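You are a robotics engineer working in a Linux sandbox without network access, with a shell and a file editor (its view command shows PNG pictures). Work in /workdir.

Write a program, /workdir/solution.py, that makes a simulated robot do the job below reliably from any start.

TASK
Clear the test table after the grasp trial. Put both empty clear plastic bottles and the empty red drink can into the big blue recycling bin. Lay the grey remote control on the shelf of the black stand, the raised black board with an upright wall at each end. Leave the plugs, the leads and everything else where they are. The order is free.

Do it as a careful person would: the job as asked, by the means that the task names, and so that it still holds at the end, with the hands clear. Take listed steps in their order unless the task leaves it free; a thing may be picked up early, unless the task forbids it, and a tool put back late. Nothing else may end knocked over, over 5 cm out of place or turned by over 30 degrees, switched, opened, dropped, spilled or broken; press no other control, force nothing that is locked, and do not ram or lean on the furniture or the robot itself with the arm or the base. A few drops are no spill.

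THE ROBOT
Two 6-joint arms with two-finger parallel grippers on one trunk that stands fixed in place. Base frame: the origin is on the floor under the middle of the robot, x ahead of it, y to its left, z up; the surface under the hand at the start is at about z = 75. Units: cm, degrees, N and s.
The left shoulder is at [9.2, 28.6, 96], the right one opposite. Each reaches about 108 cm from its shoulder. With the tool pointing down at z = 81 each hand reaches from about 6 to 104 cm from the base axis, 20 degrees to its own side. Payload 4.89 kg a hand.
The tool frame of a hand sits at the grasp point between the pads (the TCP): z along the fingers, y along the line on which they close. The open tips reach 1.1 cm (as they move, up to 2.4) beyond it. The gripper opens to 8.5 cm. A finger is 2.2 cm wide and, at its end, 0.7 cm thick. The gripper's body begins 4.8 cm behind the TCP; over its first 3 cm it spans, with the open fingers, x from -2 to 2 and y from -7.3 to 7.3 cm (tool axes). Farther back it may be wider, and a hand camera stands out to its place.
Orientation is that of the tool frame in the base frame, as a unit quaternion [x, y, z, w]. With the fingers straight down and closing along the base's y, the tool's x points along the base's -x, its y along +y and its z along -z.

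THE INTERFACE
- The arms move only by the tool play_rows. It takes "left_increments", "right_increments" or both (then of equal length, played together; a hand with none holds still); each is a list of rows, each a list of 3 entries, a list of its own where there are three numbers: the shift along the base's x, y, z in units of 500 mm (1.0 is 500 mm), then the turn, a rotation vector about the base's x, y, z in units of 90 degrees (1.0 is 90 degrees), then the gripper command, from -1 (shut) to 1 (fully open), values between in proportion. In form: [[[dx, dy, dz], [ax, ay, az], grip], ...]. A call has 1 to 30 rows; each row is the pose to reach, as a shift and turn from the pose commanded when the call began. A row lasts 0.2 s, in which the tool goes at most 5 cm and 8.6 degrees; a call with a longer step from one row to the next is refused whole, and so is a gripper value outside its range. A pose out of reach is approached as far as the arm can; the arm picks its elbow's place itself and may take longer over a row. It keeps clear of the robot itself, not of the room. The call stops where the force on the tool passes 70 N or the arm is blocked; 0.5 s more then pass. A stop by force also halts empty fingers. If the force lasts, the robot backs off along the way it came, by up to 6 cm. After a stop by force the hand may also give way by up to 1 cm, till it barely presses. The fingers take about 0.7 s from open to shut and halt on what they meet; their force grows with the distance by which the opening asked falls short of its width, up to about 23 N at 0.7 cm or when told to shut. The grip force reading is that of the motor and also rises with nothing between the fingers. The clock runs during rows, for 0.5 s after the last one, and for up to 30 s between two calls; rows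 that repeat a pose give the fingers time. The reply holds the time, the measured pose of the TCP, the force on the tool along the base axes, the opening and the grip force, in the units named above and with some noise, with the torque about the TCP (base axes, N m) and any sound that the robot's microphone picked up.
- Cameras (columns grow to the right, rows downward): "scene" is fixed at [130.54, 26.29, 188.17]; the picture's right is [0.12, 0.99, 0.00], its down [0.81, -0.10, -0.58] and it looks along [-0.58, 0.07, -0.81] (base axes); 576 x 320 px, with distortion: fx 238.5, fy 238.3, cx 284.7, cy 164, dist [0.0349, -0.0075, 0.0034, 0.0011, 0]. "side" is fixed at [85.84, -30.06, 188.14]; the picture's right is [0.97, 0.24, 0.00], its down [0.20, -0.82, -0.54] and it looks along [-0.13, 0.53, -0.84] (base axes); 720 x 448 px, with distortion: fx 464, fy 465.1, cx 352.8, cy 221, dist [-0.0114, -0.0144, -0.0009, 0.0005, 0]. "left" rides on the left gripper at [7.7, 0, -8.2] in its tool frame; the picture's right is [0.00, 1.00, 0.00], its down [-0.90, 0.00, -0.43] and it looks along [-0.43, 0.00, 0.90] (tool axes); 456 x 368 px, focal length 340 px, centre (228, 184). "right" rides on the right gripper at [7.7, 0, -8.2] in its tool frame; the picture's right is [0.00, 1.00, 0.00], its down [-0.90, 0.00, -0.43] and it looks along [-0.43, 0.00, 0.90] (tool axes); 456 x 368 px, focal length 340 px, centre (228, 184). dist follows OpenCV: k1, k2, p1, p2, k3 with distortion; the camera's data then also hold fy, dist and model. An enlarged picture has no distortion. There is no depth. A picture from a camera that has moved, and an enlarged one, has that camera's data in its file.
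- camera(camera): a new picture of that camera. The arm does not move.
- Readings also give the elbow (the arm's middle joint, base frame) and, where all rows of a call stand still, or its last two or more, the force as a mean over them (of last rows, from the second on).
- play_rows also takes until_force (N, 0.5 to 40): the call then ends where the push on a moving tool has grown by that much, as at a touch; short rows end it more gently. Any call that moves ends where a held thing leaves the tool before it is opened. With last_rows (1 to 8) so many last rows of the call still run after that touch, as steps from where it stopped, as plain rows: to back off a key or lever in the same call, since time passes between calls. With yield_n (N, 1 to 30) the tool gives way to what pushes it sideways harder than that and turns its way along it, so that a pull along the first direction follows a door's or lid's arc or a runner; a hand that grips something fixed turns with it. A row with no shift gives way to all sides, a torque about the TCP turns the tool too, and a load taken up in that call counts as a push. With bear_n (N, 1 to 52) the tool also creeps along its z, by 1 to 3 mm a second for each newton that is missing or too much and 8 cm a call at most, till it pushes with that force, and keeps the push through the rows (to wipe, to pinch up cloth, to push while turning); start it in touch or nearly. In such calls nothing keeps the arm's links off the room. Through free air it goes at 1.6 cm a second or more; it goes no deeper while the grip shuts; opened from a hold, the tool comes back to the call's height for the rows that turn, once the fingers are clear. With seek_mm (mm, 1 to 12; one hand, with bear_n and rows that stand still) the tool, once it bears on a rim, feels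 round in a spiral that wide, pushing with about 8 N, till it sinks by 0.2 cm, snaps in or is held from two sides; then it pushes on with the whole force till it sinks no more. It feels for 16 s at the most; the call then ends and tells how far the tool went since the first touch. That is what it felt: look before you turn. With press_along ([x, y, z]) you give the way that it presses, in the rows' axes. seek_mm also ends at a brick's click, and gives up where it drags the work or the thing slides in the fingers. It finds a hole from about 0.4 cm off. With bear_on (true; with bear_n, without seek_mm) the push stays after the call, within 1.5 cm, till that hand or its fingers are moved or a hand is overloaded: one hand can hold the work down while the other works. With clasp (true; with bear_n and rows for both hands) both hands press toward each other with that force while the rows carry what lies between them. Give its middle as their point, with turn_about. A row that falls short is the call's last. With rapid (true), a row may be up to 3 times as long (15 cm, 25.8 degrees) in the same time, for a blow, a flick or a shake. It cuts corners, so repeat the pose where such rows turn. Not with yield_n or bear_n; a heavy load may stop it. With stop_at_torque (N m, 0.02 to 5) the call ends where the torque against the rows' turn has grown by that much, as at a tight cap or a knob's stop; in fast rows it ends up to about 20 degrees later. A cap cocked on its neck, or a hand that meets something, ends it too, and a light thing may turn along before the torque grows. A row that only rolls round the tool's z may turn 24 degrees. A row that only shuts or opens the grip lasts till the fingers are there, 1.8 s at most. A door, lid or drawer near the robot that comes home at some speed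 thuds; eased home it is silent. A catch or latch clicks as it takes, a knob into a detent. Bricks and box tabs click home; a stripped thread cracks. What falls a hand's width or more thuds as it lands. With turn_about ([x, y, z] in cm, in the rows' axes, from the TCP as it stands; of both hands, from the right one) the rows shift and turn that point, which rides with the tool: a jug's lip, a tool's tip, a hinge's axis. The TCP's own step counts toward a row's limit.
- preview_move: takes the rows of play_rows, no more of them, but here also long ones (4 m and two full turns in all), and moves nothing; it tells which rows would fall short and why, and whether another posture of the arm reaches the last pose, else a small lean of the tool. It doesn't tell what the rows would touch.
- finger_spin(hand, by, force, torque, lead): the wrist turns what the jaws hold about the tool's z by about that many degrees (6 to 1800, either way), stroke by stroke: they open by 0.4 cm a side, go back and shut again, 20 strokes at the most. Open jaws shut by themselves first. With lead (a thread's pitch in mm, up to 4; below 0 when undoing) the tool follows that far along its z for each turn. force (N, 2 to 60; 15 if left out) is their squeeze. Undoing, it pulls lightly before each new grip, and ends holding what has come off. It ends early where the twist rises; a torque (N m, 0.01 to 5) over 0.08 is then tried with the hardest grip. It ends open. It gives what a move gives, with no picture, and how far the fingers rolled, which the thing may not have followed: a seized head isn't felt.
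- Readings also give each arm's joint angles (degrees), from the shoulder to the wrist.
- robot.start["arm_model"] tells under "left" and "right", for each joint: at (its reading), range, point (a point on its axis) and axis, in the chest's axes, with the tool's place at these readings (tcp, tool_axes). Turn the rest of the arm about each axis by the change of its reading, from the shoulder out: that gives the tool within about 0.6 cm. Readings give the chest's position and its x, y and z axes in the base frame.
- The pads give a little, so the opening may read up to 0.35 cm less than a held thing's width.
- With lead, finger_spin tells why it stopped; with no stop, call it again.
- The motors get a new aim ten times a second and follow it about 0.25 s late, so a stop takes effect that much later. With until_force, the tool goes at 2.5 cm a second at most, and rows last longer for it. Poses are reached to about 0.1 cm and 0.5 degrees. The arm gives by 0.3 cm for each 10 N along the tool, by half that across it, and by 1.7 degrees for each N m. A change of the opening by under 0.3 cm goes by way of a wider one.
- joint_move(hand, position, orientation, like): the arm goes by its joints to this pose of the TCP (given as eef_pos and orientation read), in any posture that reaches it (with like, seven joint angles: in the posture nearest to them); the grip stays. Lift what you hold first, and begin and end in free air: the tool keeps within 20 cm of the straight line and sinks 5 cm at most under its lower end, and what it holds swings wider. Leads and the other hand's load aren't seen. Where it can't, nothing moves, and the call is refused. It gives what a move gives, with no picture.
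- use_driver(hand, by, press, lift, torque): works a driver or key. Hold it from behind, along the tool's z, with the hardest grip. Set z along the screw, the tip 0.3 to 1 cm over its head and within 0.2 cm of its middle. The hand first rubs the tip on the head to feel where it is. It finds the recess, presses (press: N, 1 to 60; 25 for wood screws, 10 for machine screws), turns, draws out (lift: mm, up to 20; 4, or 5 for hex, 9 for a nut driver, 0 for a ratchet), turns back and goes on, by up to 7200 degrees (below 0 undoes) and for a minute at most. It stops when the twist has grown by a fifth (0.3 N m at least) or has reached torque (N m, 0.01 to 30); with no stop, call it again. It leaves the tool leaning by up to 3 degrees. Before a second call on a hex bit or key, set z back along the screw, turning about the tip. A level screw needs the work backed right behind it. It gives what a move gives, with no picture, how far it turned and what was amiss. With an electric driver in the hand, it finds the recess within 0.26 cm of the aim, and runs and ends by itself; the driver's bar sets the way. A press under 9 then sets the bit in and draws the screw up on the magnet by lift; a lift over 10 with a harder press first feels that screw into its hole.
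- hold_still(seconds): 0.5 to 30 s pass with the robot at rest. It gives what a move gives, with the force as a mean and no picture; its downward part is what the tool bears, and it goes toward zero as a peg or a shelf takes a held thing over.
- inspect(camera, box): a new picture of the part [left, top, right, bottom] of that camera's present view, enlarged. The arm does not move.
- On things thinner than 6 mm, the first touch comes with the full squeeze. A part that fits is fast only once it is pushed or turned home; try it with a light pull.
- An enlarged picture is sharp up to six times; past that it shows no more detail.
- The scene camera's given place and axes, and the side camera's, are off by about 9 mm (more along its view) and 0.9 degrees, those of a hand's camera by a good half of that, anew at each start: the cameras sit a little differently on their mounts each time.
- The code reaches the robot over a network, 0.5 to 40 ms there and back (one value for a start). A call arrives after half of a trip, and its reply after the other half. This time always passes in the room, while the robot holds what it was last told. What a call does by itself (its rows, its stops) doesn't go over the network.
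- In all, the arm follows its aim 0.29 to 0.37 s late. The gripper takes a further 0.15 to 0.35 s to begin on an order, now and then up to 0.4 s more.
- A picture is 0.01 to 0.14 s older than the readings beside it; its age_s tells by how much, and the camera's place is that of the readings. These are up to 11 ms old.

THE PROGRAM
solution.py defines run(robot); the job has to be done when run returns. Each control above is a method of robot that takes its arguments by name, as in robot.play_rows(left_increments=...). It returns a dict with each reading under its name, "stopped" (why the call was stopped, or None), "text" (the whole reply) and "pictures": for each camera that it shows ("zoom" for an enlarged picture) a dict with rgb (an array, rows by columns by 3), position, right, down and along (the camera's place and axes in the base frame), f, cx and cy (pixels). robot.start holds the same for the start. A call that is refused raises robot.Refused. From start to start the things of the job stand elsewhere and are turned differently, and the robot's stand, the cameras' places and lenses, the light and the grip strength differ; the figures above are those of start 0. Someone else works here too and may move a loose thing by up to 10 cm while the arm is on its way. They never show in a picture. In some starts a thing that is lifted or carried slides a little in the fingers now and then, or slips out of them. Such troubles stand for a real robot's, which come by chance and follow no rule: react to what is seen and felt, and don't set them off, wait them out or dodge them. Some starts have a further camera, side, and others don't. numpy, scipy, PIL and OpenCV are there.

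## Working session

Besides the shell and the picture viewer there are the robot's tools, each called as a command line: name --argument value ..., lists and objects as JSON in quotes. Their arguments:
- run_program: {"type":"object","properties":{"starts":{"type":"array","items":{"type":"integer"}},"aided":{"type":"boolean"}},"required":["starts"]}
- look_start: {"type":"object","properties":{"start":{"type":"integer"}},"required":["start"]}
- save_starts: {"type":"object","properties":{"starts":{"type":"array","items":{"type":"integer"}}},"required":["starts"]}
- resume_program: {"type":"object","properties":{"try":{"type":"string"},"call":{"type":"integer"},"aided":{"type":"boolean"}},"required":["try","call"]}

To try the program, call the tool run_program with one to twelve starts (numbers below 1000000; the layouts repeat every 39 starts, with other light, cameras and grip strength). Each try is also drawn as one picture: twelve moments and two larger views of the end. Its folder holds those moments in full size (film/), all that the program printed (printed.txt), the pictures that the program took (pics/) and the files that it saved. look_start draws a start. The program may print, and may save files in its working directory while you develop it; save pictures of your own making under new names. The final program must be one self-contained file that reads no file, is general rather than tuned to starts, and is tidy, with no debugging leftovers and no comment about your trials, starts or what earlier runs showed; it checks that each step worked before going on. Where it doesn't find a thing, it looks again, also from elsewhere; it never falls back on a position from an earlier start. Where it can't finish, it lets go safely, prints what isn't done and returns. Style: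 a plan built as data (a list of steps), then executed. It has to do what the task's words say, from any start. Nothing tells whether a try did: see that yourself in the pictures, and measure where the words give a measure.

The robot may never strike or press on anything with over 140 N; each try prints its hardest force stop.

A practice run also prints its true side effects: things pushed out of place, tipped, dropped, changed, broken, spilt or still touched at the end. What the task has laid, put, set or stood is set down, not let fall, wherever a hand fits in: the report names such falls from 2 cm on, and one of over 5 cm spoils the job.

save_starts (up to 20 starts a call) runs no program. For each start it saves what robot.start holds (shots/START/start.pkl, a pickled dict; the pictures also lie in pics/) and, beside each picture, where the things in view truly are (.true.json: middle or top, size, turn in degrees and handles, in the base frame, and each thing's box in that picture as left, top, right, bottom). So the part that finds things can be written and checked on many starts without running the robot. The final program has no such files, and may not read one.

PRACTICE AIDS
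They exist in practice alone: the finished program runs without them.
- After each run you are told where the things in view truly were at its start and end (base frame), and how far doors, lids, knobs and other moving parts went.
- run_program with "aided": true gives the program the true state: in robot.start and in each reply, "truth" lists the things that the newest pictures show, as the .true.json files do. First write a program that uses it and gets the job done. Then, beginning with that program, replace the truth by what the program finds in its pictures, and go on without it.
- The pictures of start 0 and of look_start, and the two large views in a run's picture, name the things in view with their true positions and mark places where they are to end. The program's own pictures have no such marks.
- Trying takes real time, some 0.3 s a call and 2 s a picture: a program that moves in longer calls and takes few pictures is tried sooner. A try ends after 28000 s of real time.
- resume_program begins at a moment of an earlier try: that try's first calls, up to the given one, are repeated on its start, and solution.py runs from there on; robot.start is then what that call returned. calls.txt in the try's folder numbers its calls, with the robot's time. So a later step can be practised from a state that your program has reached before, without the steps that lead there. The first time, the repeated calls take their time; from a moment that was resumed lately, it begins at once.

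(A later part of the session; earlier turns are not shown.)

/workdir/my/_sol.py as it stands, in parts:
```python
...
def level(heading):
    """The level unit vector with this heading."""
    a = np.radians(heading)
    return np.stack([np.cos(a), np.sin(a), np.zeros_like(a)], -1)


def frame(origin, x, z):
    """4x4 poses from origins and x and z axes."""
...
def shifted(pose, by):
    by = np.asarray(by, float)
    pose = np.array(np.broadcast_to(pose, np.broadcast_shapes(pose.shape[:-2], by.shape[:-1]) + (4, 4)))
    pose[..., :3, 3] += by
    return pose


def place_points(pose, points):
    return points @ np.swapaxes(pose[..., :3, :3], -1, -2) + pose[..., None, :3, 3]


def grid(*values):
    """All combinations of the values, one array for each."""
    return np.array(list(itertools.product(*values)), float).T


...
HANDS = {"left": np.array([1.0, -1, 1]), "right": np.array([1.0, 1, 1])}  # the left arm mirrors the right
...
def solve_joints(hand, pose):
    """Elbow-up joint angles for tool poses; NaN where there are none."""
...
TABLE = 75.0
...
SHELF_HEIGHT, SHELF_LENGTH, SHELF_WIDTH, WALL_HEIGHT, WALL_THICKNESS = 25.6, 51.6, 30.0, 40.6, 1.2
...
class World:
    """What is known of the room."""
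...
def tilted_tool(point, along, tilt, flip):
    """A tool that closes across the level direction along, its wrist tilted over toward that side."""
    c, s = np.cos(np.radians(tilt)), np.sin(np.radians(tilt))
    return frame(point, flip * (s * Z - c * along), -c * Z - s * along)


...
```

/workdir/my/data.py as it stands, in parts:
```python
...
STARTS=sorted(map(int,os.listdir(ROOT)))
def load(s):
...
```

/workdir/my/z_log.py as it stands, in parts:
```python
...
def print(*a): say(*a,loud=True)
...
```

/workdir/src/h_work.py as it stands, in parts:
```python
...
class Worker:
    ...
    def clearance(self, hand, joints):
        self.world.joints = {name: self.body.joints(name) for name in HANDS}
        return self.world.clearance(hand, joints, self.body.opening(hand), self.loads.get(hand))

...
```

run_program --starts '[56,57,58,59,61,62,63,64,65,66,67,68]'

```text
start 56: the program ran to its end; ended at 385 s after 143 calls; force stops 0; side effects: none; picture: runs/020_start56/film.png
truly, at the start (base frame, cm): water bottle middle [69.4, 5.1, 78.1], turned -121.0 degrees; recycling bin middle [36.1, 59.1, 88.5], turned 66.0 degrees; water bottle middle [83.1, 20.3, 78.1], turned -21.0 degrees; drink can middle [40.9, 80.6, 81.1], turned 176.0 degrees; remote control middle [104.7, 9.1, 75.9], turned -122.0 degrees; black stand shelf top [96.8, 54.8, 100.6], turned -90.0 degrees
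truly, at the end (base frame, cm): water bottle middle [31.4, 59.2, 85.5], turned -136.0 degrees; recycling bin middle [36.1, 59.1, 88.5], turned 66.0 degrees; water bottle middle [39.6, 63.2, 85.5], turned 105.0 degrees; drink can middle [38.7, 54.9, 81.5], turned 145.0 degrees; remote control middle [87.1, 55.4, 101.5], turned 132.0 degrees; black stand shelf top [96.8, 54.8, 100.6], turned -90.0 degrees
truly, parts that move: turntable run button slides from 0 (shut) to 2 (open) mm: -0 at the start, -0 to -0 on the way, -0 at the end; remote power button slides from 0 (shut) to 1 (open) mm: -0 at the start, -0 to -0 on the way, -0 at the end; remote dimmer button slides from 0 (shut) to 1 (open) mm: -0 at the start, -0 to -0 on the way, -0 at the end; remote page two button slides from 0 (shut) to 1 (open) mm: -0 at the start, -0 to -0 on the way, -0 at the end; remote page four button slides from 0 (shut) to 1 (open) mm: -0 at the start, -0 to -0 on the way, -0 at the end; remote brighter button slides from 0 (shut) to 1 (open) mm: -0 at the start, -0 to -0 on the way, -0 at the end; remote page one button slides from 0 (shut) to 1 (open) mm: -0 at the start, -0 to -0 on the way, -0 at the end; remote page three button slides from 0 (shut) to 1 (open) mm: -0 at the start, -0 to -0 on the way, -0 at the end
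All is done.

start 57: the program ran to its end; ended at 503 s after 198 calls; force stops 0; side effects: none; picture: runs/020_start57/film.png
truly, at the start (base frame, cm): water bottle middle [69.4, -34.9, 78.1], turned -121.0 degrees; recycling bin middle [34.8, -3.2, 88.5], turned 1.0 degrees; water bottle middle [83.1, -19.7, 78.1], turned -21.0 degrees; drink can middle [35.1, 14.8, 81.1], turned -116.0 degrees; remote control middle [92.4, -36.6, 75.9], turned -8.0 degrees; black stand shelf top [96.8, 14.8, 100.6], turned -90.0 degrees
truly, at the end (base frame, cm): water bottle middle [38.0, -6.8, 85.5], turned 49.0 degrees; recycling bin middle [34.8, -3.2, 88.5], turned 1.0 degrees; water bottle middle [36.5, 1.4, 85.5], turned 120.0 degrees; drink can middle [30.1, -4.5, 81.5], turned 15.0 degrees; remote control middle [82.4, 12.2, 101.5], turned 60.0 degrees; black stand shelf top [96.8, 14.8, 100.6], turned -90.0 degrees
truly, parts that move: rail carriage slides from 0 (shut) to 90 (open) mm: 0 at the start, 0 to 0 on the way, 0 at the end; remote page three button slides from 0 (shut) to 1 (open) mm: -0 at the start, -0 to -0 on the way, -0 at the end; remote page four button slides from 0 (shut) to 1 (open) mm: -0 at the start, -0 to -0 on the way, -0 at the end; remote page one button slides from 0 (shut) to 1 (open) mm: -0 at the start, -0 to -0 on the way, -0 at the end; remote page two button slides from 0 (shut) to 1 (open) mm: -0 at the start, -0 to -0 on the way, -0 at the end; remote power button slides from 0 (shut) to 1 (open) mm: -0 at the start, -0 to -0 on the way, -0 at the end; remote brighter button slides from 0 (shut) to 1 (open) mm: -0 at the start, -0 to -0 on the way, -0 at the end; remote dimmer button slides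 from 0 (shut) to 1 (open) mm: -0 at the start, -0 to -0 on the way, -0 at the end
the hand met something on its way in; trying again
the can slipped out of the fingers; trying again
All is done.

start 58: the program ran to its end; ended at 429 s after 161 calls; force stops 0; side effects: none; picture: runs/020_start58/film.png
truly, at the start (base frame, cm): water bottle middle [69.4, -34.9, 78.1], turned -121.0 degrees; recycling bin middle [31.0, 0.6, 88.5], turned 84.0 degrees; water bottle middle [83.1, -19.7, 78.1], turned -21.0 degrees; drink can middle [26.9, 28.1, 81.1], turned 2.0 degrees; remote control middle [99.6, -28.8, 75.9], turned -82.0 degrees; black stand shelf top [96.8, 14.8, 100.6], turned -90.0 degrees
truly, at the end (base frame, cm): water bottle middle [30.4, 6.6, 85.5], turned -120.0 degrees; recycling bin middle [31.0, 0.6, 88.5], turned 84.0 degrees; water bottle middle [35.6, -1.8, 85.5], turned -154.0 degrees; drink can middle [26.7, -1.6, 81.5], turned 155.0 degrees; remote control middle [82.3, 12.8, 101.5], turned 60.0 degrees; black stand shelf top [96.8, 14.8, 100.6], turned -90.0 degrees
truly, parts that move: rail carriage slides from 0 (shut) to 90 (open) mm: 0 at the start, 0 to 0 on the way, 0 at the end; remote page four button slides from 0 (shut) to 1 (open) mm: -0 at the start, -0 to -0 on the way, -0 at the end; remote page two button slides from 0 (shut) to 1 (open) mm: -0 at the start, -0 to -0 on the way, -0 at the end; remote page three button slides from 0 (shut) to 1 (open) mm: -0 at the start, -0 to -0 on the way, -0 at the end; remote dimmer button slides from 0 (shut) to 1 (open) mm: -0 at the start, -0 to -0 on the way, -0 at the end; remote page one button slides from 0 (shut) to 1 (open) mm: -0 at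 the start, -0 to -0 on the way, -0 at the end; remote brighter button slides from 0 (shut) to 1 (open) mm: -0 at the start, -0 to -0 on the way, -0 at the end; remote power button slides from 0 (shut) to 1 (open) mm: -0 at the start, -0 to -0 on the way, -0 at the end
the bottle slipped out of the fingers; trying again
All is done.

start 59: the program ran to its end; ended at 395 s after 146 calls; force stops 0; side effects: none; picture: runs/020_start59/film.png
truly, at the start (base frame, cm): water bottle middle [69.4, -34.9, 78.1], turned -121.0 degrees; recycling bin middle [32.7, -3.5, 88.5], turned -100.0 degrees; water bottle middle [83.1, -19.7, 78.1], turned -21.0 degrees; drink can middle [26.2, 19.7, 81.1], turned -37.0 degrees; remote control middle [102.2, -28.6, 75.9], turned 7.0 degrees; black stand shelf top [96.8, 14.8, 100.6], turned -90.0 degrees
truly, at the end (base frame, cm): water bottle middle [36.0, -10.8, 85.5], turned -27.0 degrees; recycling bin middle [31.8, -6.4, 88.5], turned -100.0 degrees; water bottle middle [33.1, -1.2, 85.5], turned 120.0 degrees; drink can middle [27.4, -7.5, 81.5], turned 147.0 degrees; remote control middle [82.4, 15.5, 101.5], turned 84.0 degrees; black stand shelf top [96.8, 14.8, 100.6], turned -90.0 degrees
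truly, parts that move: rail carriage slides from 0 (shut) to 90 (open) mm: 0 at the start, 0 to 0 on the way, 0 at the end; remote page four button slides from 0 (shut) to 1 (open) mm: -0 at the start, -0 to -0 on the way, -0 at the end; remote page one button slides from 0 (shut) to 1 (open) mm: -0 at the start, -0 to -0 on the way, -0 at the end; remote page two button slides from 0 (shut) to 1 (open) mm: -0 at the start, -0 to -0 on the way, -0 at the end; remote page three button slides from 0 (shut) to 1 (open) mm: -0 at the start, -0 to -0 on the way, -0 at the end; remote brighter button slides from 0 (shut) to 1 (open) mm: -0 at the start, -0 to -0 on the way, -0 at the end; remote dimmer button slides from 0 (shut) to 1 (open) mm: -0 at the start, -0 to -0 on the way, -0 at the end; remote power button slides from 0 (shut) to 1 (open) mm: -0 at the start, -0 to -0 on the way, -0 at the end
All is done.

start 61: the program ran to its end; ended at 369 s after 138 calls; force stops 0; side effects: none; picture: runs/020_start61/film.png
truly, at the start (base frame, cm): water bottle middle [69.4, -39.9, 78.1], turned -121.0 degrees; recycling bin middle [32.9, -1.8, 88.5], turned -99.0 degrees; water bottle middle [83.1, -24.7, 78.1], turned -21.0 degrees; drink can middle [35.6, 25.4, 81.1], turned 34.0 degrees; remote control middle [102.2, -31.3, 75.9], turned 39.0 degrees; black stand shelf top [96.8, 9.8, 100.6], turned -90.0 degrees
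truly, at the end (base frame, cm): water bottle middle [38.1, 1.6, 85.5], turned 158.0 degrees; recycling bin middle [32.9, -1.8, 88.5], turned -99.0 degrees; water bottle middle [33.2, -6.9, 85.5], turned -30.0 degrees; drink can middle [28.5, 0.7, 81.5], turned 19.0 degrees; remote control middle [82.3, 9.9, 101.5], turned 72.0 degrees; black stand shelf top [96.8, 9.8, 100.6], turned -90.0 degrees
truly, parts that move: remote page one button slides from 0 (shut) to 1 (open) mm: -0 at the start, -0 to -0 on the way, -0 at the end; remote page three button slides from 0 (shut) to 1 (open) mm: -0 at the start, -0 to -0 on the way, -0 at the end; remote page four button slides from 0 (shut) to 1 (open) mm: -0 at the start, -0 to -0 on the way, -0 at the end; remote power button slides from 0 (shut) to 1 (open) mm: -0 at the start, -0 to -0 on the way, -0 at the end; remote page two button slides from 0 (shut) to 1 (open) mm: -0 at the start, -0 to -0 on the way, -0 at the end; remote brighter button slides from 0 (shut) to 1 (open) mm: -0 at the start, -0 to -0 on the way, -0 at the end; remote dimmer button slides from 0 (shut) to 1 (open) mm: -0 at the start, -0 to -0 on the way, -0 at the end
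All is done.

start 62: the program ran to its end; ended at 483 s after 185 calls; force stops 0; side effects: peg tipped; peg was pushed out of place; picture: runs/020_start62/film.png
truly, at the start (base frame, cm): water bottle middle [69.4, -34.9, 78.1], turned -121.0 degrees; recycling bin middle [34.4, -3.1, 88.5], turned -99.0 degrees; water bottle middle [83.1, -19.7, 78.1], turned -21.0 degrees; drink can middle [61.0, 35.0, 81.1], turned -47.0 degrees; remote control middle [102.0, -26.9, 75.9], turned -50.0 degrees; black stand shelf top [96.8, 14.8, 100.6], turned -90.0 degrees
truly, at the end (base frame, cm): water bottle middle [30.2, -0.3, 85.5], turned -141.0 degrees; recycling bin middle [34.4, -3.1, 88.5], turned -99.0 degrees; water bottle middle [37.1, -7.9, 85.5], turned -30.0 degrees; drink can middle [60.9, 48.8, 78.2], turned -177.0 degrees; remote control middle [82.6, 12.4, 101.5], turned 60.0 degrees; black stand shelf top [96.8, 14.8, 100.6], turned -90.0 degrees
truly, parts that move: turntable run button slides from 0 (shut) to 2 (open) mm: -0 at the start, -0 to -0 on the way, -0 at the end; turntable platter turns from 0 (shut) to 360 (open) degrees: 0 at the start, 0 to 0 on the way, 0 at the end; rail carriage slides from 0 (shut) to 90 (open) mm: 0 at the start, 0 to 0 on the way, 0 at the end; remote page four button slides from 0 (shut) to 1 (open) mm: -0 at the start, -0 to -0 on the way, -0 at the end; remote page three button slides from 0 (shut) to 1 (open) mm: -0 at the start, -0 to -0 on the way, -0 at the end; remote page two button slides from 0 (shut) to 1 (open) mm: -0 at the start, -0 to -0 on the way, -0 at the end; remote page one button slides from 0 (shut) to 1 (open) mm: -0 at the start, -0 to -0 on the way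, -0 at the end; remote dimmer button slides from 0 (shut) to 1 (open) mm: -0 at the start, -0 to -0 on the way, -0 at the end
the can seems to have been moved; trying again
the can slipped out of the fingers; trying again
the can is out of reach; trying again
the can is out of reach; trying again
the can is out of reach; trying again
the can is out of reach; trying again
the can is out of reach; trying again
the can is out of reach; trying again
Not done: put the can into the bin (the can is out of reach)

start 63: the program ran to its end; ended at 413 s after 160 calls; force stops 0; side effects: none; picture: runs/020_start63/film.png
truly, at the start (base frame, cm): water bottle middle [69.4, -34.9, 78.1], turned -121.0 degrees; recycling bin middle [32.4, 2.7, 88.5], turned 100.0 degrees; water bottle middle [83.1, -19.7, 78.1], turned -21.0 degrees; drink can middle [56.8, 33.3, 81.1], turned 146.0 degrees; remote control middle [102.9, -29.1, 75.9], turned 108.0 degrees; black stand shelf top [96.8, 14.8, 100.6], turned -90.0 degrees
truly, at the end (base frame, cm): water bottle middle [38.0, -1.0, 85.5], turned 8.0 degrees; recycling bin middle [32.7, 2.6, 88.5], turned 100.0 degrees; water bottle middle [32.1, 7.7, 85.5], turned 135.0 degrees; drink can middle [28.5, 0.0, 81.5], turned -9.0 degrees; remote control middle [82.4, 12.6, 101.5], turned -120.0 degrees; black stand shelf top [96.8, 14.8, 100.6], turned -90.0 degrees
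truly, parts that move: remote page one button slides from 0 (shut) to 1 (open) mm: -0 at the start, -0 to -0 on the way, -0 at the end; remote brighter button slides from 0 (shut) to 1 (open) mm: -0 at the start, -0 to -0 on the way, -0 at the end; remote page three button slides from 0 (shut) to 1 (open) mm: -0 at the start, -0 to -0 on the way, -0 at the end; remote power button slides from 0 (shut) to 1 (open) mm: -0 at the start, -0 to -0 on the way, -0 at the end; remote page two button slides from 0 (shut) to 1 (open) mm: -0 at the start, -0 to -0 on the way, -0 at the end; arm supply main switch turns from 0 (shut) to 90 (open) degrees: 0 at the start, 0 to 0 on the way, 0 at the end; rail carriage slides from 0 (shut) to 90 (open) mm: 0 at the start, 0 to 0 on the way, 0 at the end; turntable run button slides from 0 (shut) to 2 (open) mm: -0 at the start, -0 to -0 on the way, -0 at the end
All is done.

start 64: the program ran to its end; ended at 398 s after 151 calls; force stops 0; side effects: none; picture: runs/020_start64/film.png
truly, at the start (base frame, cm): water bottle middle [69.4, -34.9, 78.1], turned -121.0 degrees; recycling bin middle [32.5, 1.2, 88.5], turned 1.0 degrees; water bottle middle [83.1, -19.7, 78.1], turned -21.0 degrees; drink can middle [55.1, 36.2, 81.1], turned -174.0 degrees; remote control middle [100.4, -31.3, 75.9], turned 100.0 degrees; black stand shelf top [96.8, 14.8, 100.6], turned -90.0 degrees; bottle cap middle [60.9, -29.8, 78.1], turned -121.0 degrees
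truly, at the end (base frame, cm): water bottle middle [32.6, 6.3, 85.5], turned -69.0 degrees; recycling bin middle [32.5, 1.2, 88.5], turned 1.0 degrees; water bottle middle [37.1, -1.6, 85.5], turned 15.0 degrees; drink can middle [28.1, -1.3, 81.5], turned 20.0 degrees; remote control middle [81.9, 12.4, 101.5], turned -120.0 degrees; black stand shelf top [96.8, 14.8, 100.6], turned -90.0 degrees
truly, parts that move: turntable run button slides from 0 (shut) to 2 (open) mm: -0 at the start, -0 to -0 on the way, -0 at the end; turntable platter turns from 0 (shut) to 360 (open) degrees: 0 at the start, 0 to 0 on the way, 0 at the end; rail carriage slides from 0 (shut) to 90 (open) mm: 0 at the start, 0 to 0 on the way, 0 at the end; remote power button slides from 0 (shut) to 1 (open) mm: -0 at the start, -0 to -0 on the way, -0 at the end; remote brighter button slides from 0 (shut) to 1 (open) mm: -0 at the start, -0 to -0 on the way, -0 at the end; remote page one button slides from 0 (shut) to 1 (open) mm: -0 at the start, -0 to -0 on the way, -0 at the end; remote dimmer button slides from 0 (shut) to 1 (open) mm: -0 at the start, -0 to -0 on the way, -0 at the end; remote page two button slides from 0 (shut) to 1 (open) mm: -0 at the start, -0 to -0 on the way, -0 at the end
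All is done.

start 65: the program ran to its end; ended at 399 s after 148 calls; force stops 0; side effects: none; picture: runs/020_start65/film.png
truly, at the start (base frame, cm): water bottle middle [69.4, -34.9, 78.1], turned -121.0 degrees; recycling bin middle [35.4, -4.4, 88.5], turned -179.0 degrees; water bottle middle [83.1, -19.7, 78.1], turned -21.0 degrees; drink can middle [62.4, 14.1, 81.1], turned 179.0 degrees; remote control middle [98.6, -29.7, 75.9], turned -89.0 degrees; black stand shelf top [96.8, 14.8, 100.6], turned -90.0 degrees
truly, at the end (base frame, cm): water bottle middle [36.4, 0.6, 85.5], turned -165.0 degrees; recycling bin middle [35.4, -4.4, 88.5], turned -179.0 degrees; water bottle middle [38.7, -7.9, 85.5], turned 0.0 degrees; drink can middle [30.8, -5.8, 81.5], turned 31.0 degrees; remote control middle [82.4, 15.6, 101.5], turned -96.0 degrees; black stand shelf top [96.8, 14.8, 100.6], turned -90.0 degrees
truly, parts that move: remote power button slides from 0 (shut) to 1 (open) mm: -0 at the start, -0 to -0 on the way, -0 at the end; remote page four button slides from 0 (shut) to 1 (open) mm: -0 at the start, -0 to -0 on the way, -0 at the end; remote page two button slides from 0 (shut) to 1 (open) mm: -0 at the start, -0 to -0 on the way, -0 at the end; remote dimmer button slides from 0 (shut) to 1 (open) mm: -0 at the start, -0 to -0 on the way, -0 at the end; remote page three button slides from 0 (shut) to 1 (open) mm: -0 at the start, -0 to -0 on the way, -0 at the end; remote page one button slides from 0 (shut) to 1 (open) mm: -0 at the start, -0 to -0 on the way, -0 at the end; remote brighter button slides from 0 (shut) to 1 (open) mm: -0 at the start, -0 to -0 on the way, -0 at the end
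All is done.

start 66: the program ran to its end; ended at 406 s after 161 calls; force stops 0; side effects: none; picture: runs/020_start66/film.png
truly, at the start (base frame, cm): water bottle middle [69.4, -74.9, 78.1], turned -121.0 degrees; recycling bin middle [32.1, -57.5, 88.5], turned 153.0 degrees; water bottle middle [83.1, -59.7, 78.1], turned -21.0 degrees; drink can middle [48.3, -0.8, 81.1], turned 0.0 degrees; remote control middle [97.8, -71.6, 75.9], turned 91.0 degrees; black stand shelf top [96.7, -25.2, 100.6], turned -90.0 degrees
truly, at the end (base frame, cm): water bottle middle [27.2, -56.4, 85.5], turned -10.0 degrees; recycling bin middle [32.1, -57.5, 88.5], turned 153.0 degrees; water bottle middle [33.2, -62.1, 85.5], turned 105.0 degrees; drink can middle [35.5, -53.9, 81.5], turned 15.0 degrees; remote control middle [102.5, -27.3, 101.5], turned -156.0 degrees; black stand shelf top [96.7, -25.2, 100.6], turned -90.0 degrees
truly, parts that move: turntable run button slides from 0 (shut) to 2 (open) mm: -0 at the start, -0 to -0 on the way, -0 at the end; rail carriage slides from 0 (shut) to 90 (open) mm: 0 at the start, 0 to 0 on the way, 0 at the end; remote power button slides from 0 (shut) to 1 (open) mm: -0 at the start, -0 to -0 on the way, -0 at the end; remote page two button slides from 0 (shut) to 1 (open) mm: -0 at the start, -0 to -0 on the way, -0 at the end; remote page four button slides from 0 (shut) to 1 (open) mm: -0 at the start, -0 to -0 on the way, -0 at the end; remote brighter button slides from 0 (shut) to 1 (open) mm: -0 at the start, -0 to -0 on the way, -0 at the end; remote page one button slides from 0 (shut) to 1 (open) mm: -0 at the start, -0 to -0 on the way, -0 at the end; remote dimmer button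 slides from 0 (shut) to 1 (open) mm: -0 at the start, -0 to -0 on the way, -0 at the end
All is done.

start 67: the program ran to its end; ended at 406 s after 151 calls; force stops 0; side effects: none; picture: runs/020_start67/film.png
truly, at the start (base frame, cm): water bottle middle [69.4, -34.9, 78.1], turned -121.0 degrees; recycling bin middle [29.2, -4.9, 88.5], turned 92.0 degrees; water bottle middle [83.1, -19.7, 78.1], turned -21.0 degrees; drink can middle [42.9, 13.2, 81.1], turned 168.0 degrees; remote control middle [99.2, -29.7, 75.9], turned 75.0 degrees; black stand shelf top [96.8, 14.8, 100.6], turned -90.0 degrees
truly, at the end (base frame, cm): water bottle middle [33.4, -2.2, 85.5], turned -141.0 degrees; recycling bin middle [29.2, -4.9, 88.5], turned 92.0 degrees; water bottle middle [29.4, -10.2, 85.5], turned -30.0 degrees; drink can middle [24.5, -2.4, 81.5], turned 17.0 degrees; remote control middle [81.6, 14.8, 101.5], turned 72.0 degrees; black stand shelf top [96.8, 14.8, 100.6], turned -90.0 degrees
truly, parts that move: rail carriage slides from 0 (shut) to 90 (open) mm: 0 at the start, 0 to 0 on the way, 0 at the end; remote brighter button slides from 0 (shut) to 1 (open) mm: -0 at the start, -0 to -0 on the way, -0 at the end; remote page one button slides from 0 (shut) to 1 (open) mm: -0 at the start, -0 to -0 on the way, -0 at the end; remote page three button slides from 0 (shut) to 1 (open) mm: -0 at the start, -0 to -0 on the way, -0 at the end; remote page two button slides from 0 (shut) to 1 (open) mm: -0 at the start, -0 to -0 on the way, -0 at the end; remote dimmer button slides from 0 (shut) to 1 (open) mm: -0 at the start, -0 to -0 on the way, -0 at the end; remote page four button slides from 0 (shut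) to 1 (open) mm: -0 at the start, -0 to -0 on the way, -0 at the end; remote power button slides from 0 (shut) to 1 (open) mm: -0 at the start, -0 to -0 on the way, -0 at the end
All is done.

start 68: the program ran to its end; ended at 496 s after 194 calls; force stops 0; side effects: none; picture: runs/020_start68/film.png
truly, at the start (base frame, cm): water bottle middle [69.4, -34.9, 78.1], turned -121.0 degrees; recycling bin middle [31.7, -5.4, 88.5], turned -1.0 degrees; water bottle middle [83.1, -19.7, 78.1], turned -21.0 degrees; drink can middle [54.9, 12.5, 81.1], turned -17.0 degrees; remote control middle [106.2, -31.3, 75.9], turned 99.0 degrees; black stand shelf top [96.8, 14.8, 100.6], turned -90.0 degrees
truly, at the end (base frame, cm): water bottle middle [32.5, -0.1, 85.5], turned -142.0 degrees; recycling bin middle [31.7, -5.3, 88.5], turned 2.0 degrees; water bottle middle [34.9, -8.6, 85.5], turned 3.0 degrees; drink can middle [26.9, -6.7, 81.5], turned -163.0 degrees; remote control middle [82.5, 15.4, 101.5], turned -96.0 degrees; black stand shelf top [96.8, 14.8, 100.6], turned -90.0 degrees
truly, parts that move: rail carriage slides from 0 (shut) to 90 (open) mm: 0 at the start, 0 to 0 on the way, 0 at the end; remote power button slides from 0 (shut) to 1 (open) mm: -0 at the start, -0 to -0 on the way, -0 at the end; remote brighter button slides from 0 (shut) to 1 (open) mm: -0 at the start, -0 to -0 on the way, -0 at the end; remote dimmer button slides from 0 (shut) to 1 (open) mm: -0 at the start, -0 to -0 on the way, -0 at the end; remote page three button slides from 0 (shut) to 1 (open) mm: -0 at the start, -0 to -0 on the way, -0 at the end; remote page two button slides from 0 (shut) to 1 (open) mm: -0 at the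 start, -0 to -0 on the way, -0 at the end; remote page four button slides from 0 (shut) to 1 (open) mm: -0 at the start, -0 to -0 on the way, -0 at the end; remote page one button slides from 0 (shut) to 1 (open) mm: -0 at the start, -0 to -0 on the way, -0 at the end
All is done.
```

View /workdir/runs/020_start62/film.png

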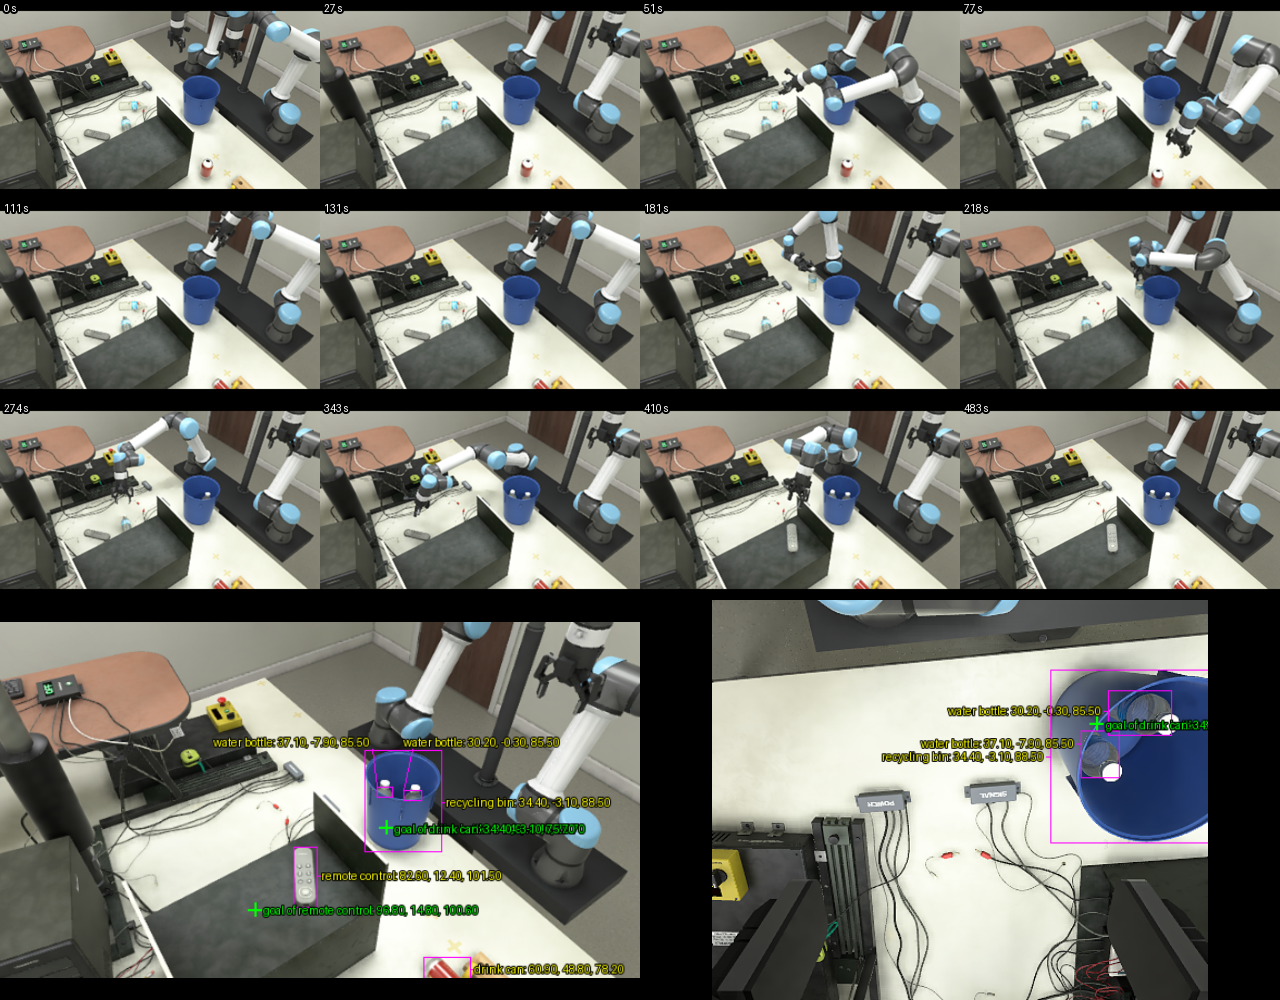

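```bash
cd /workdir; cp solution.py my/solution_020.py; ls runs/020_start62/pics | grep png | tr '\n' ' '; sed -n 20,75p runs/020_start62/calls.txt | awk '{printf "%s:%s:%s ", $1,$2,substr($4,1,4)}'
```

```text
000_left.png 000_right.png 000_scene.png 000_side.png 005_left.png 007_left.png 011_right.png 013_right.png 016_right.png 018_right.png 021_left.png 022_right.png 023_zoom.png 024_zoom.png 026_right.png 029_left.png 030_right.png 031_zoom.png 034_left.png 036_left.png 039_left.png 041_left.png 044_left.png 046_left.png 047_zoom.png 050_left.png 053_left.png 054_zoom.png 056_left.png 059_left.png 061_left.png 073_left.png 074_zoom.png 076_left.png 079_left.png 080_zoom.png 084_left.png 087_left.png 088_zoom.png 091_left.png 097_right.png 111_zoom.png 113_right.png 117_left.png 125_zoom.png 136_left.png 137_zoom.png 140_right.png 145_right.png 153_zoom.png 164_right.png 165_zoom.png 168_right.png 172_right.png 177_zoom.png 181_right.png 183_right.png 197_right.png 200_zoom.png 202_left.png 204_left.png 205_zoom.png 208_left.png 210_left.png 212_zoom.png 215_left.png 217_left.png 218_zoom.png 220_left.png 222_left.png 20:27.2:insp 21:30.8:play 22:30.8:came 23:34.4:play 24:34.4:came 25:34.5:came 26:34.5:insp 27:39.7:play 28:39.7:came 29:44.5:play 30:44.5:came 31:51.2:play 32:51.2:came 33:55.0:play 34:55.0:came 35:57.8:play 36:57.8:came 37:62.8:play 38:62.8:came 39:63.2:insp 40:66.2:play 41:66.2:came 42:71.1:play 43:71.1:came 44:71.3:insp 45:74.0:play 46:74.0:came 47:76.6:play 48:76.7:came 49:80.8:play 50:80.8:came 51:85.8:play 52:87.4:play 53:88.9:play 54:90.6:play 55:92.7:play 56:95.6:play 57:98.2:play 58:99.9:play 59:99.9:came 60:100.3:insp 61:103.3:play 62:103.3:came 63:110.8:play 64:110.8:came 65:117.5:insp 66:124.4:play 67:124.4:came 68:131.3:play 69:131.3:came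 70:136.9:insp 71:144.4:play 72:144.4:came 73:150.9:play 74:157.6:play 75:159.2:play 
```

```bash
cd /workdir; cat > my/mont.py <<'EOF'
import sys,cv2,numpy as np,glob
run=sys.argv[1]; ims=[]
for n in sys.argv[2:]:
    f=glob.glob(f'/workdir/runs/{run}/pics/{n}*.png')[0]; im=cv2.imread(f); im=cv2.resize(im,(420,339)); cv2.putText(im,f.split('/')[-1],(5,18),0,0.6,(0,0,255),2); ims.append(im)
while len(ims)%3: ims.append(0*ims[0])
cv2.imwrite('/workdir/m.png',np.vstack([np.hstack(ims[i:i+3]) for i in range(0,len(ims),3)]))
EOF
python my/mont.py 020_start62 046 050 056 059 061 076; ls runs/020_start62/film
```

```text
00_0s.png
01_27s.png
02_51s.png
03_77s.png
04_111s.png
05_131s.png
06_181s.png
07_218s.png
08_274s.png
09_343s.png
10_410s.png
11_483s.png
```

View /workdir/m.png

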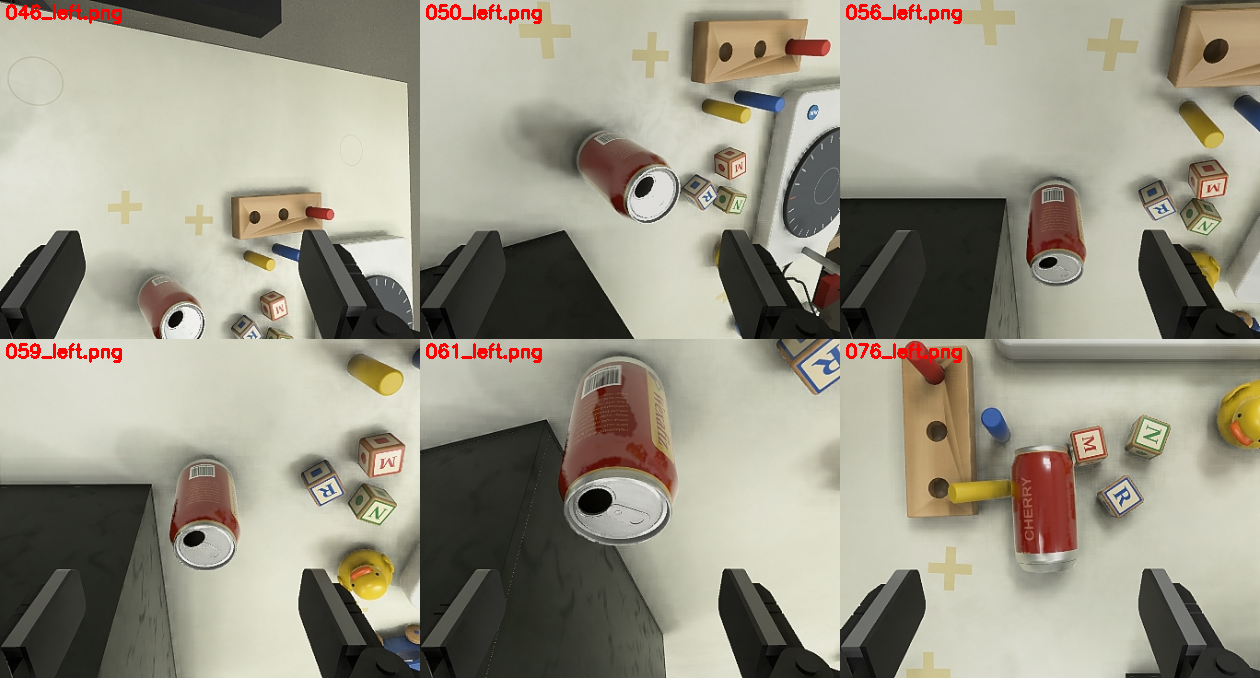

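```bash
cd /workdir; grep -lE "remote.* t1[5-8][0-9]" runs/*/printed.txt runs/*/trace.txt 2>/dev/null; grep -hE "remote.* t1[5-8][0-9]" runs/*/printed.txt runs/*/trace.txt | cut -c1-150| head; cat my/ev2.py | head -40; cat my/logs.py; cat my/dry.sh
```

```text
from ev import *
def eyes_of(n): return pickle.load(open(f'/workdir/runs/{n}/eyes.pkl','rb'))
class FakeRobot:
    def __init__(s,e): s.e=e; s.start={'pictures':{'scene':dict(pic(e))}}
    def camera(s,camera): return s.e['reply']
    def inspect(s,camera,box): return s.e['reply']
def view_of(n,e):
    ey=Eyes.__new__(Eyes); ey.whites,ey.mounts=eyes_of(n); ey.calibrated=set(HANDS); ey.robot=FakeRobot(e); ey.body=Body.__new__(Body); ey.body.readings=e['readings']
    return ey.from_afar() if e['cam']=='zoom' else ey.from_hand(e['cam'])
def true_world(L,i=None):
    w=World()
    for e in L[:i]:
        for t in e['reply'].get('truth',[]):
            if t['name']=='black stand shelf': w.stand=frame([*t['top'][:2],TABLE],X,Z)
            if t['name']=='recycling bin': w.bin=np.array(t['centre'][:2])
    return w
import pickle,glob,numpy as np
from mont import mont
def log(name): return pickle.load(open(f'/workdir/runs/{name}/log.pkl','rb'))
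def pic(e): return e['reply']['pictures'][e['cam']]
def show(name,idx,out='m.png',cols=4,w=456,h=368):
    L=log(name); mont([pic(L[i-1])['rgb'][...,::-1].copy() for i in idx],out,cols,w,h,[f"{i} {L[i-1]['cam']} {L[i-1]['note']}" for i in idx])
#!/bin/bash
cd /workdir/my; export OMP_NUM_THREADS=1; S=${@:-$(python -c "from data import *; print(*STARTS)")}; python -c "import lib" || exit
A=$(echo $S | tr ' ' '\n' | awk 'NR%2'); B=$(echo $S | tr ' ' '\n' | awk '!(NR%2)'); (python t3.py $A > /tmp/a.txt & sleep 2; python t3.py $B > /tmp/b.txt; wait); sort -n /tmp/a.txt /tmp/b.txt
```

```bash
cd /workdir; mv my/mont.py my/pm.py; cat > my/mont.py <<'EOF'
import cv2,numpy as np
def mont(ims,out,cols,w,h,labels):
    ims=[cv2.putText(cv2.resize(im,(w,h)),str(l),(5,18),0,0.55,(0,0,255),2) for im,l in zip(ims,labels)]
    while len(ims)%cols: ims.append(0*ims[0])
    cv2.imwrite('/workdir/'+out,np.vstack([np.hstack(ims[i:i+cols]) for i in range(0,len(ims),cols)]))
EOF
cat my/lib.py | head -12; cat my/data.py | head -30; cat my/t3.py
```

```text
import glob,os
_src=''.join(open(f).read() for f in sorted(glob.glob('/workdir/src/[a-y]_*.py')))
open('/workdir/my/_sol.py','w').write(_src)
from _sol import *
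from data import *
PARK=np.array([-50,-20,95,75,90,0.])
def tworld(s):
    st,d=load(s); w=World()
    w.stand=frame([*d['black stand shelf'][0]['top'][:2],TABLE],X,Z); w.bin=np.array(d['recycling bin'][0]['centre'][:2])
    w.things.append(Thing('can',frame(d['drink can'][0]['centre'],Z,X)))
    for t in d['water bottle']: w.things.append(Thing('bottle',frame(t['centre'],level(t['yaw']-90.),Z)))
    t=d['remote control'][0]; w.things.append(Thing('remote',frame(t['centre'],level(t['yaw']*1.),Z)))
import pickle,json,glob,os,numpy as np,cv2
ROOT='/workdir/shots'
STARTS=sorted(map(int,os.listdir(ROOT)))
def load(s):
    st=pickle.load(open(f'{ROOT}/{s}/start.pkl','rb'))
    th={}
    for f in glob.glob(f'{ROOT}/{s}/pics/*true.json'):
        for t in json.load(open(f))['things']:
            th[(t['name'],tuple(t.get('centre',t.get('top'))))]=t
    d={}
    for k in sorted(th): d.setdefault(k[0],[]).append(th[k])
    return st,d
def proj(c,P):
    P=np.asarray(P,float); d=P-np.asarray(c['position'])
    z=d@np.asarray(c['along']); x=d@np.asarray(c['right'])/z; y=d@np.asarray(c['down'])/z
    if 'dist' in c:
        k1,k2,p1,p2,k3=c['dist']; r2=np.minimum(x*x+y*y,2.5); g=1+k1*r2+k2*r2**2+k3*r2**3
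        x,y=x*g+2*p1*x*y+p2*(r2+2*x*x),y*g+p1*(r2+2*y*y)+2*p2*x*y
    return np.stack([c['cx']+c['f']*x,c['cy']+c.get('fy',c['f'])*y],-1),z
def ray(c,uv):
    K=np.array([[c['f'],0,c['cx']],[0,c.get('fy',c['f']),c['cy']],[0,0,1]])
    x,y=cv2.undistortPoints(np.array([[uv]],float),K,np.array(c.get('dist',np.zeros(5)),float))[0,0]
    d=np.asarray(c['along'])+x*np.asarray(c['right'])+y*np.asarray(c['down']); return d/np.linalg.norm(d)
def ortho(c,xs,ys,z):
    X,Y=np.meshgrid(xs,ys,indexing='ij'); uv,dep=proj(c,np.stack([X,Y,np.full_like(X,z)],-1))
    h,w=c['rgb'].shape[:2]
    ok=(dep>0)&(uv[...,0]>0)&(uv[...,0]<w-1)&(uv[...,1]>0)&(uv[...,1]<h-1)
    return cv2.remap(c['rgb'],uv[...,0].astype('f4')-.5,uv[...,1].astype('f4')-.5,cv2.INTER_CUBIC),ok
from lib import *
import time,sys
def desc(p):
    if not p: return '   --   '
    if isinstance(p,Swing): return f'swing {p.pick.hand[0]} t{np.degrees(np.arccos(-p.pick.goal[2,2])):.0f} {p.pick.score:.1f}'
    g,a,b=p.grasp,p.pick,p.place; tilt=np.degrees(np.arccos(-a.goal[2,2])); off=(np.linalg.inv(g.held))[0,3]
    return ('RELAY%s '%p.destination.keywords['spot'].round() if isinstance(p.destination,partial) else '')+f'{a.hand[0]} t{tilt:2.0f} o{off:.0f} {a.score:.1f} {b.score:.1f}'
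for s in ([int(a) for a in sys.argv[1:]] or STARTS):
    w=tworld(s); out=[]; t=time.time(); todo=list(w.things); home=w.bin
    while todo and len(out)<12:
        th=todo[0]; p=plan_job(w,th)
        if not p:
            spot=find_bin_spot(w,th,home)
            if spot is not None:
                out.append(f'BIN {plan_bin_move(w,spot).hand[0]} {w.bin[1]:.0f}>{spot[1]:.0f}'); w=w.with_bin_at(spot); continue
        out.append(desc(p))
        if isinstance(p,Swing): th.pose=p.outcome; continue
        if p:
            th.pose=p.place.goal@p.grasp.held
            if isinstance(p.destination,partial): continue
        else: w=w.without(th)
        todo.pop(0)
    if w.bin is not home: out.append('back '+str(bool(plan_bin_return(w,home))))
    print(s,' | '.join(out),round(time.time()-t),flush=True)
```

```bash
cd /workdir/my; export OMP_NUM_THREADS=1; cat > t30.py <<'EOF'
from lib import *
print(sorted({tuple(np.round(load(s)[1]['black stand shelf'][0]['top'][:2]).tolist()) for s in STARTS}))
for sy,by in ((14.8,-2),(9.8,-2),(54.8,59),(-25.2,-57)):
  w=World(stand=frame([96.8,sy,TABLE],X,Z),bin=np.array([33.,by]))
  for tilt in (92,80):
    x,side,slant=grid(np.arange(-20,13,4),(-1,1),np.arange(-48,49,12))
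    out=level(90*side+slant)
    for over in (3,):
      mid=np.c_[x,side*SHELF_WIDTH/2,np.full(len(x),SHELF_HEIGHT+0.95)]+(over-9.2)*out
      mid=place_points(w.stand,mid)
      for hand in HANDS:
        for flip in (1,-1):
            tools=tilted_tool(mid+6.2*out+0.3*Z,out,tilt,flip)
            rolled=tilted_tool(mid+6.2*out+0.3*Z,out,180-tilt,-flip)
            r=np.min([w.clearance(hand,solve_joints(hand,shifted(t,d)),8.5) for t in (tools,rolled) for d in (0*Z,6*Z+4*out)],0)
            ok=r>0.1
            if ok.any(): print(sy,tilt,hand,flip,ok.sum(),r.max().round(2),sorted({(int(a),int(b)) for a,b in zip(side[ok],slant[ok])}),x[ok].min(),x[ok].max())
EOF
python t30.py
```

```text
[(97.0, -25.0), (97.0, -15.0), (97.0, 10.0), (97.0, 15.0), (97.0, 45.0), (97.0, 55.0)]
```

```bash
cd /workdir/my; export OMP_NUM_THREADS=1; cat > t30.py <<'EOF'
from lib import *
for sy,by in ((14.8,-2),(54.8,59),(-25.2,-57)):
  w=World(stand=frame([96.8,sy,TABLE],X,Z),bin=np.array([33.,by]))
  for tilt in (92,75):
    x,side,slant=grid(np.arange(-20,13,4),(-1,1),np.arange(-60,61,12))
    out=level(90*side+slant)
    for over in (3,6):
      mid=np.c_[x,side*SHELF_WIDTH/2,np.full(len(x),SHELF_HEIGHT+0.95)]+(over-9.2)*out
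      mid=place_points(w.stand,mid)
      for hand in HANDS:
        for flip in (1,):
            tools=tilted_tool(mid+7.2*out+0.3*Z,out,tilt,flip)
            rolled=tilted_tool(mid+7.2*out+0.3*Z,out,180-tilt,-flip)
            r=np.array([w.clearance(hand,solve_joints(hand,shifted(t,d)),6.5) for t in (tools,rolled) for d in (0*Z,6*Z+4*out)])
            ok=r.min(0)>0.1
            print(sy,tilt,over,hand,(r>-90).sum(1),r.max(1).round(1),ok.sum(),sorted({(int(a),int(b)) for a,b in zip(side[ok],slant[ok])}))
EOF
python t30.py
```

```text
14.8 92 3 left [ 1  3 10 10] [ 0.1  1.2 -0.8  5.4] 0 []
14.8 92 3 right [ 0  0 15 18] [-99.  -99.    0.1   6.1] 0 []
14.8 92 6 left [ 3  2 10  9] [-1.6  0.7 -0.3  6.2] 0 []
14.8 92 6 right [ 0  0 13 18] [-99.  -99.    0.5   7.4] 0 []
14.8 75 3 left [36 34  3  3] [-0.2  6.8 -0.1  2.5] 0 []
14.8 75 3 right [15 20  0  1] [ -0.2   6.  -99.   -2.8] 0 []
14.8 75 6 left [35 30  2  1] [ 2.2  7.1 -3.6 -6.7] 0 []
14.8 75 6 right [18 24  1  2] [ 0.5  7.3 -0.9  1.9] 0 []
54.8 92 3 left [ 1  0 12 13] [ -5.2 -99.   -0.7   2.9] 0 []
54.8 92 3 right [0 0 0 6] [-99.  -99.  -99.    1.8] 0 []
54.8 92 6 left [ 1  0 10 13] [ -6.5 -99.    0.1   4.5] 0 []
54.8 92 6 right [ 0  0  6 11] [-99.  -99.    0.5   5.3] 0 []
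54.8 75 3 left [29 24  1  1] [-0.2  2.5 -8.6 -7. ] 0 []
54.8 75 3 right [0 1 0 0] [-99.    2.4 -99.  -99. ] 0 []
54.8 75 6 left [26 28  1  2] [ 0.1  4.7 -7.  -4.9] 0 []
54.8 75 6 right [1 5 0 5] [  1.4   5.6 -99.    3.8] 0 []
-25.2 92 3 left [ 0  0 18 19] [-99.  -99.    0.1   5.4] 0 []
-25.2 92 3 right [ 3  1 12 14] [ 0.1  0.5 -0.8  4.4] 0 []
-25.2 92 6 left [ 0  0 13 18] [-99.  -99.    0.1   5.4] 0 []
-25.2 92 6 right [ 2  3 10 12] [ 0.4  2.7 -0.3  4.1] 0 []
-25.2 75 3 left [17 18  0  2] [ -0.2   3.9 -99.    2.7] 0 []
-25.2 75 3 right [38 34  3  3] [-0.2  5.8 -0.5  0.1] 0 []
-25.2 75 6 left [18 21  1  1] [ 1.4  4.7 -4.2  1.8] 0 []
-25.2 75 6 right [35 32  3  3] [ 2.2  6.  -0.9 -0.4] 0 []
```

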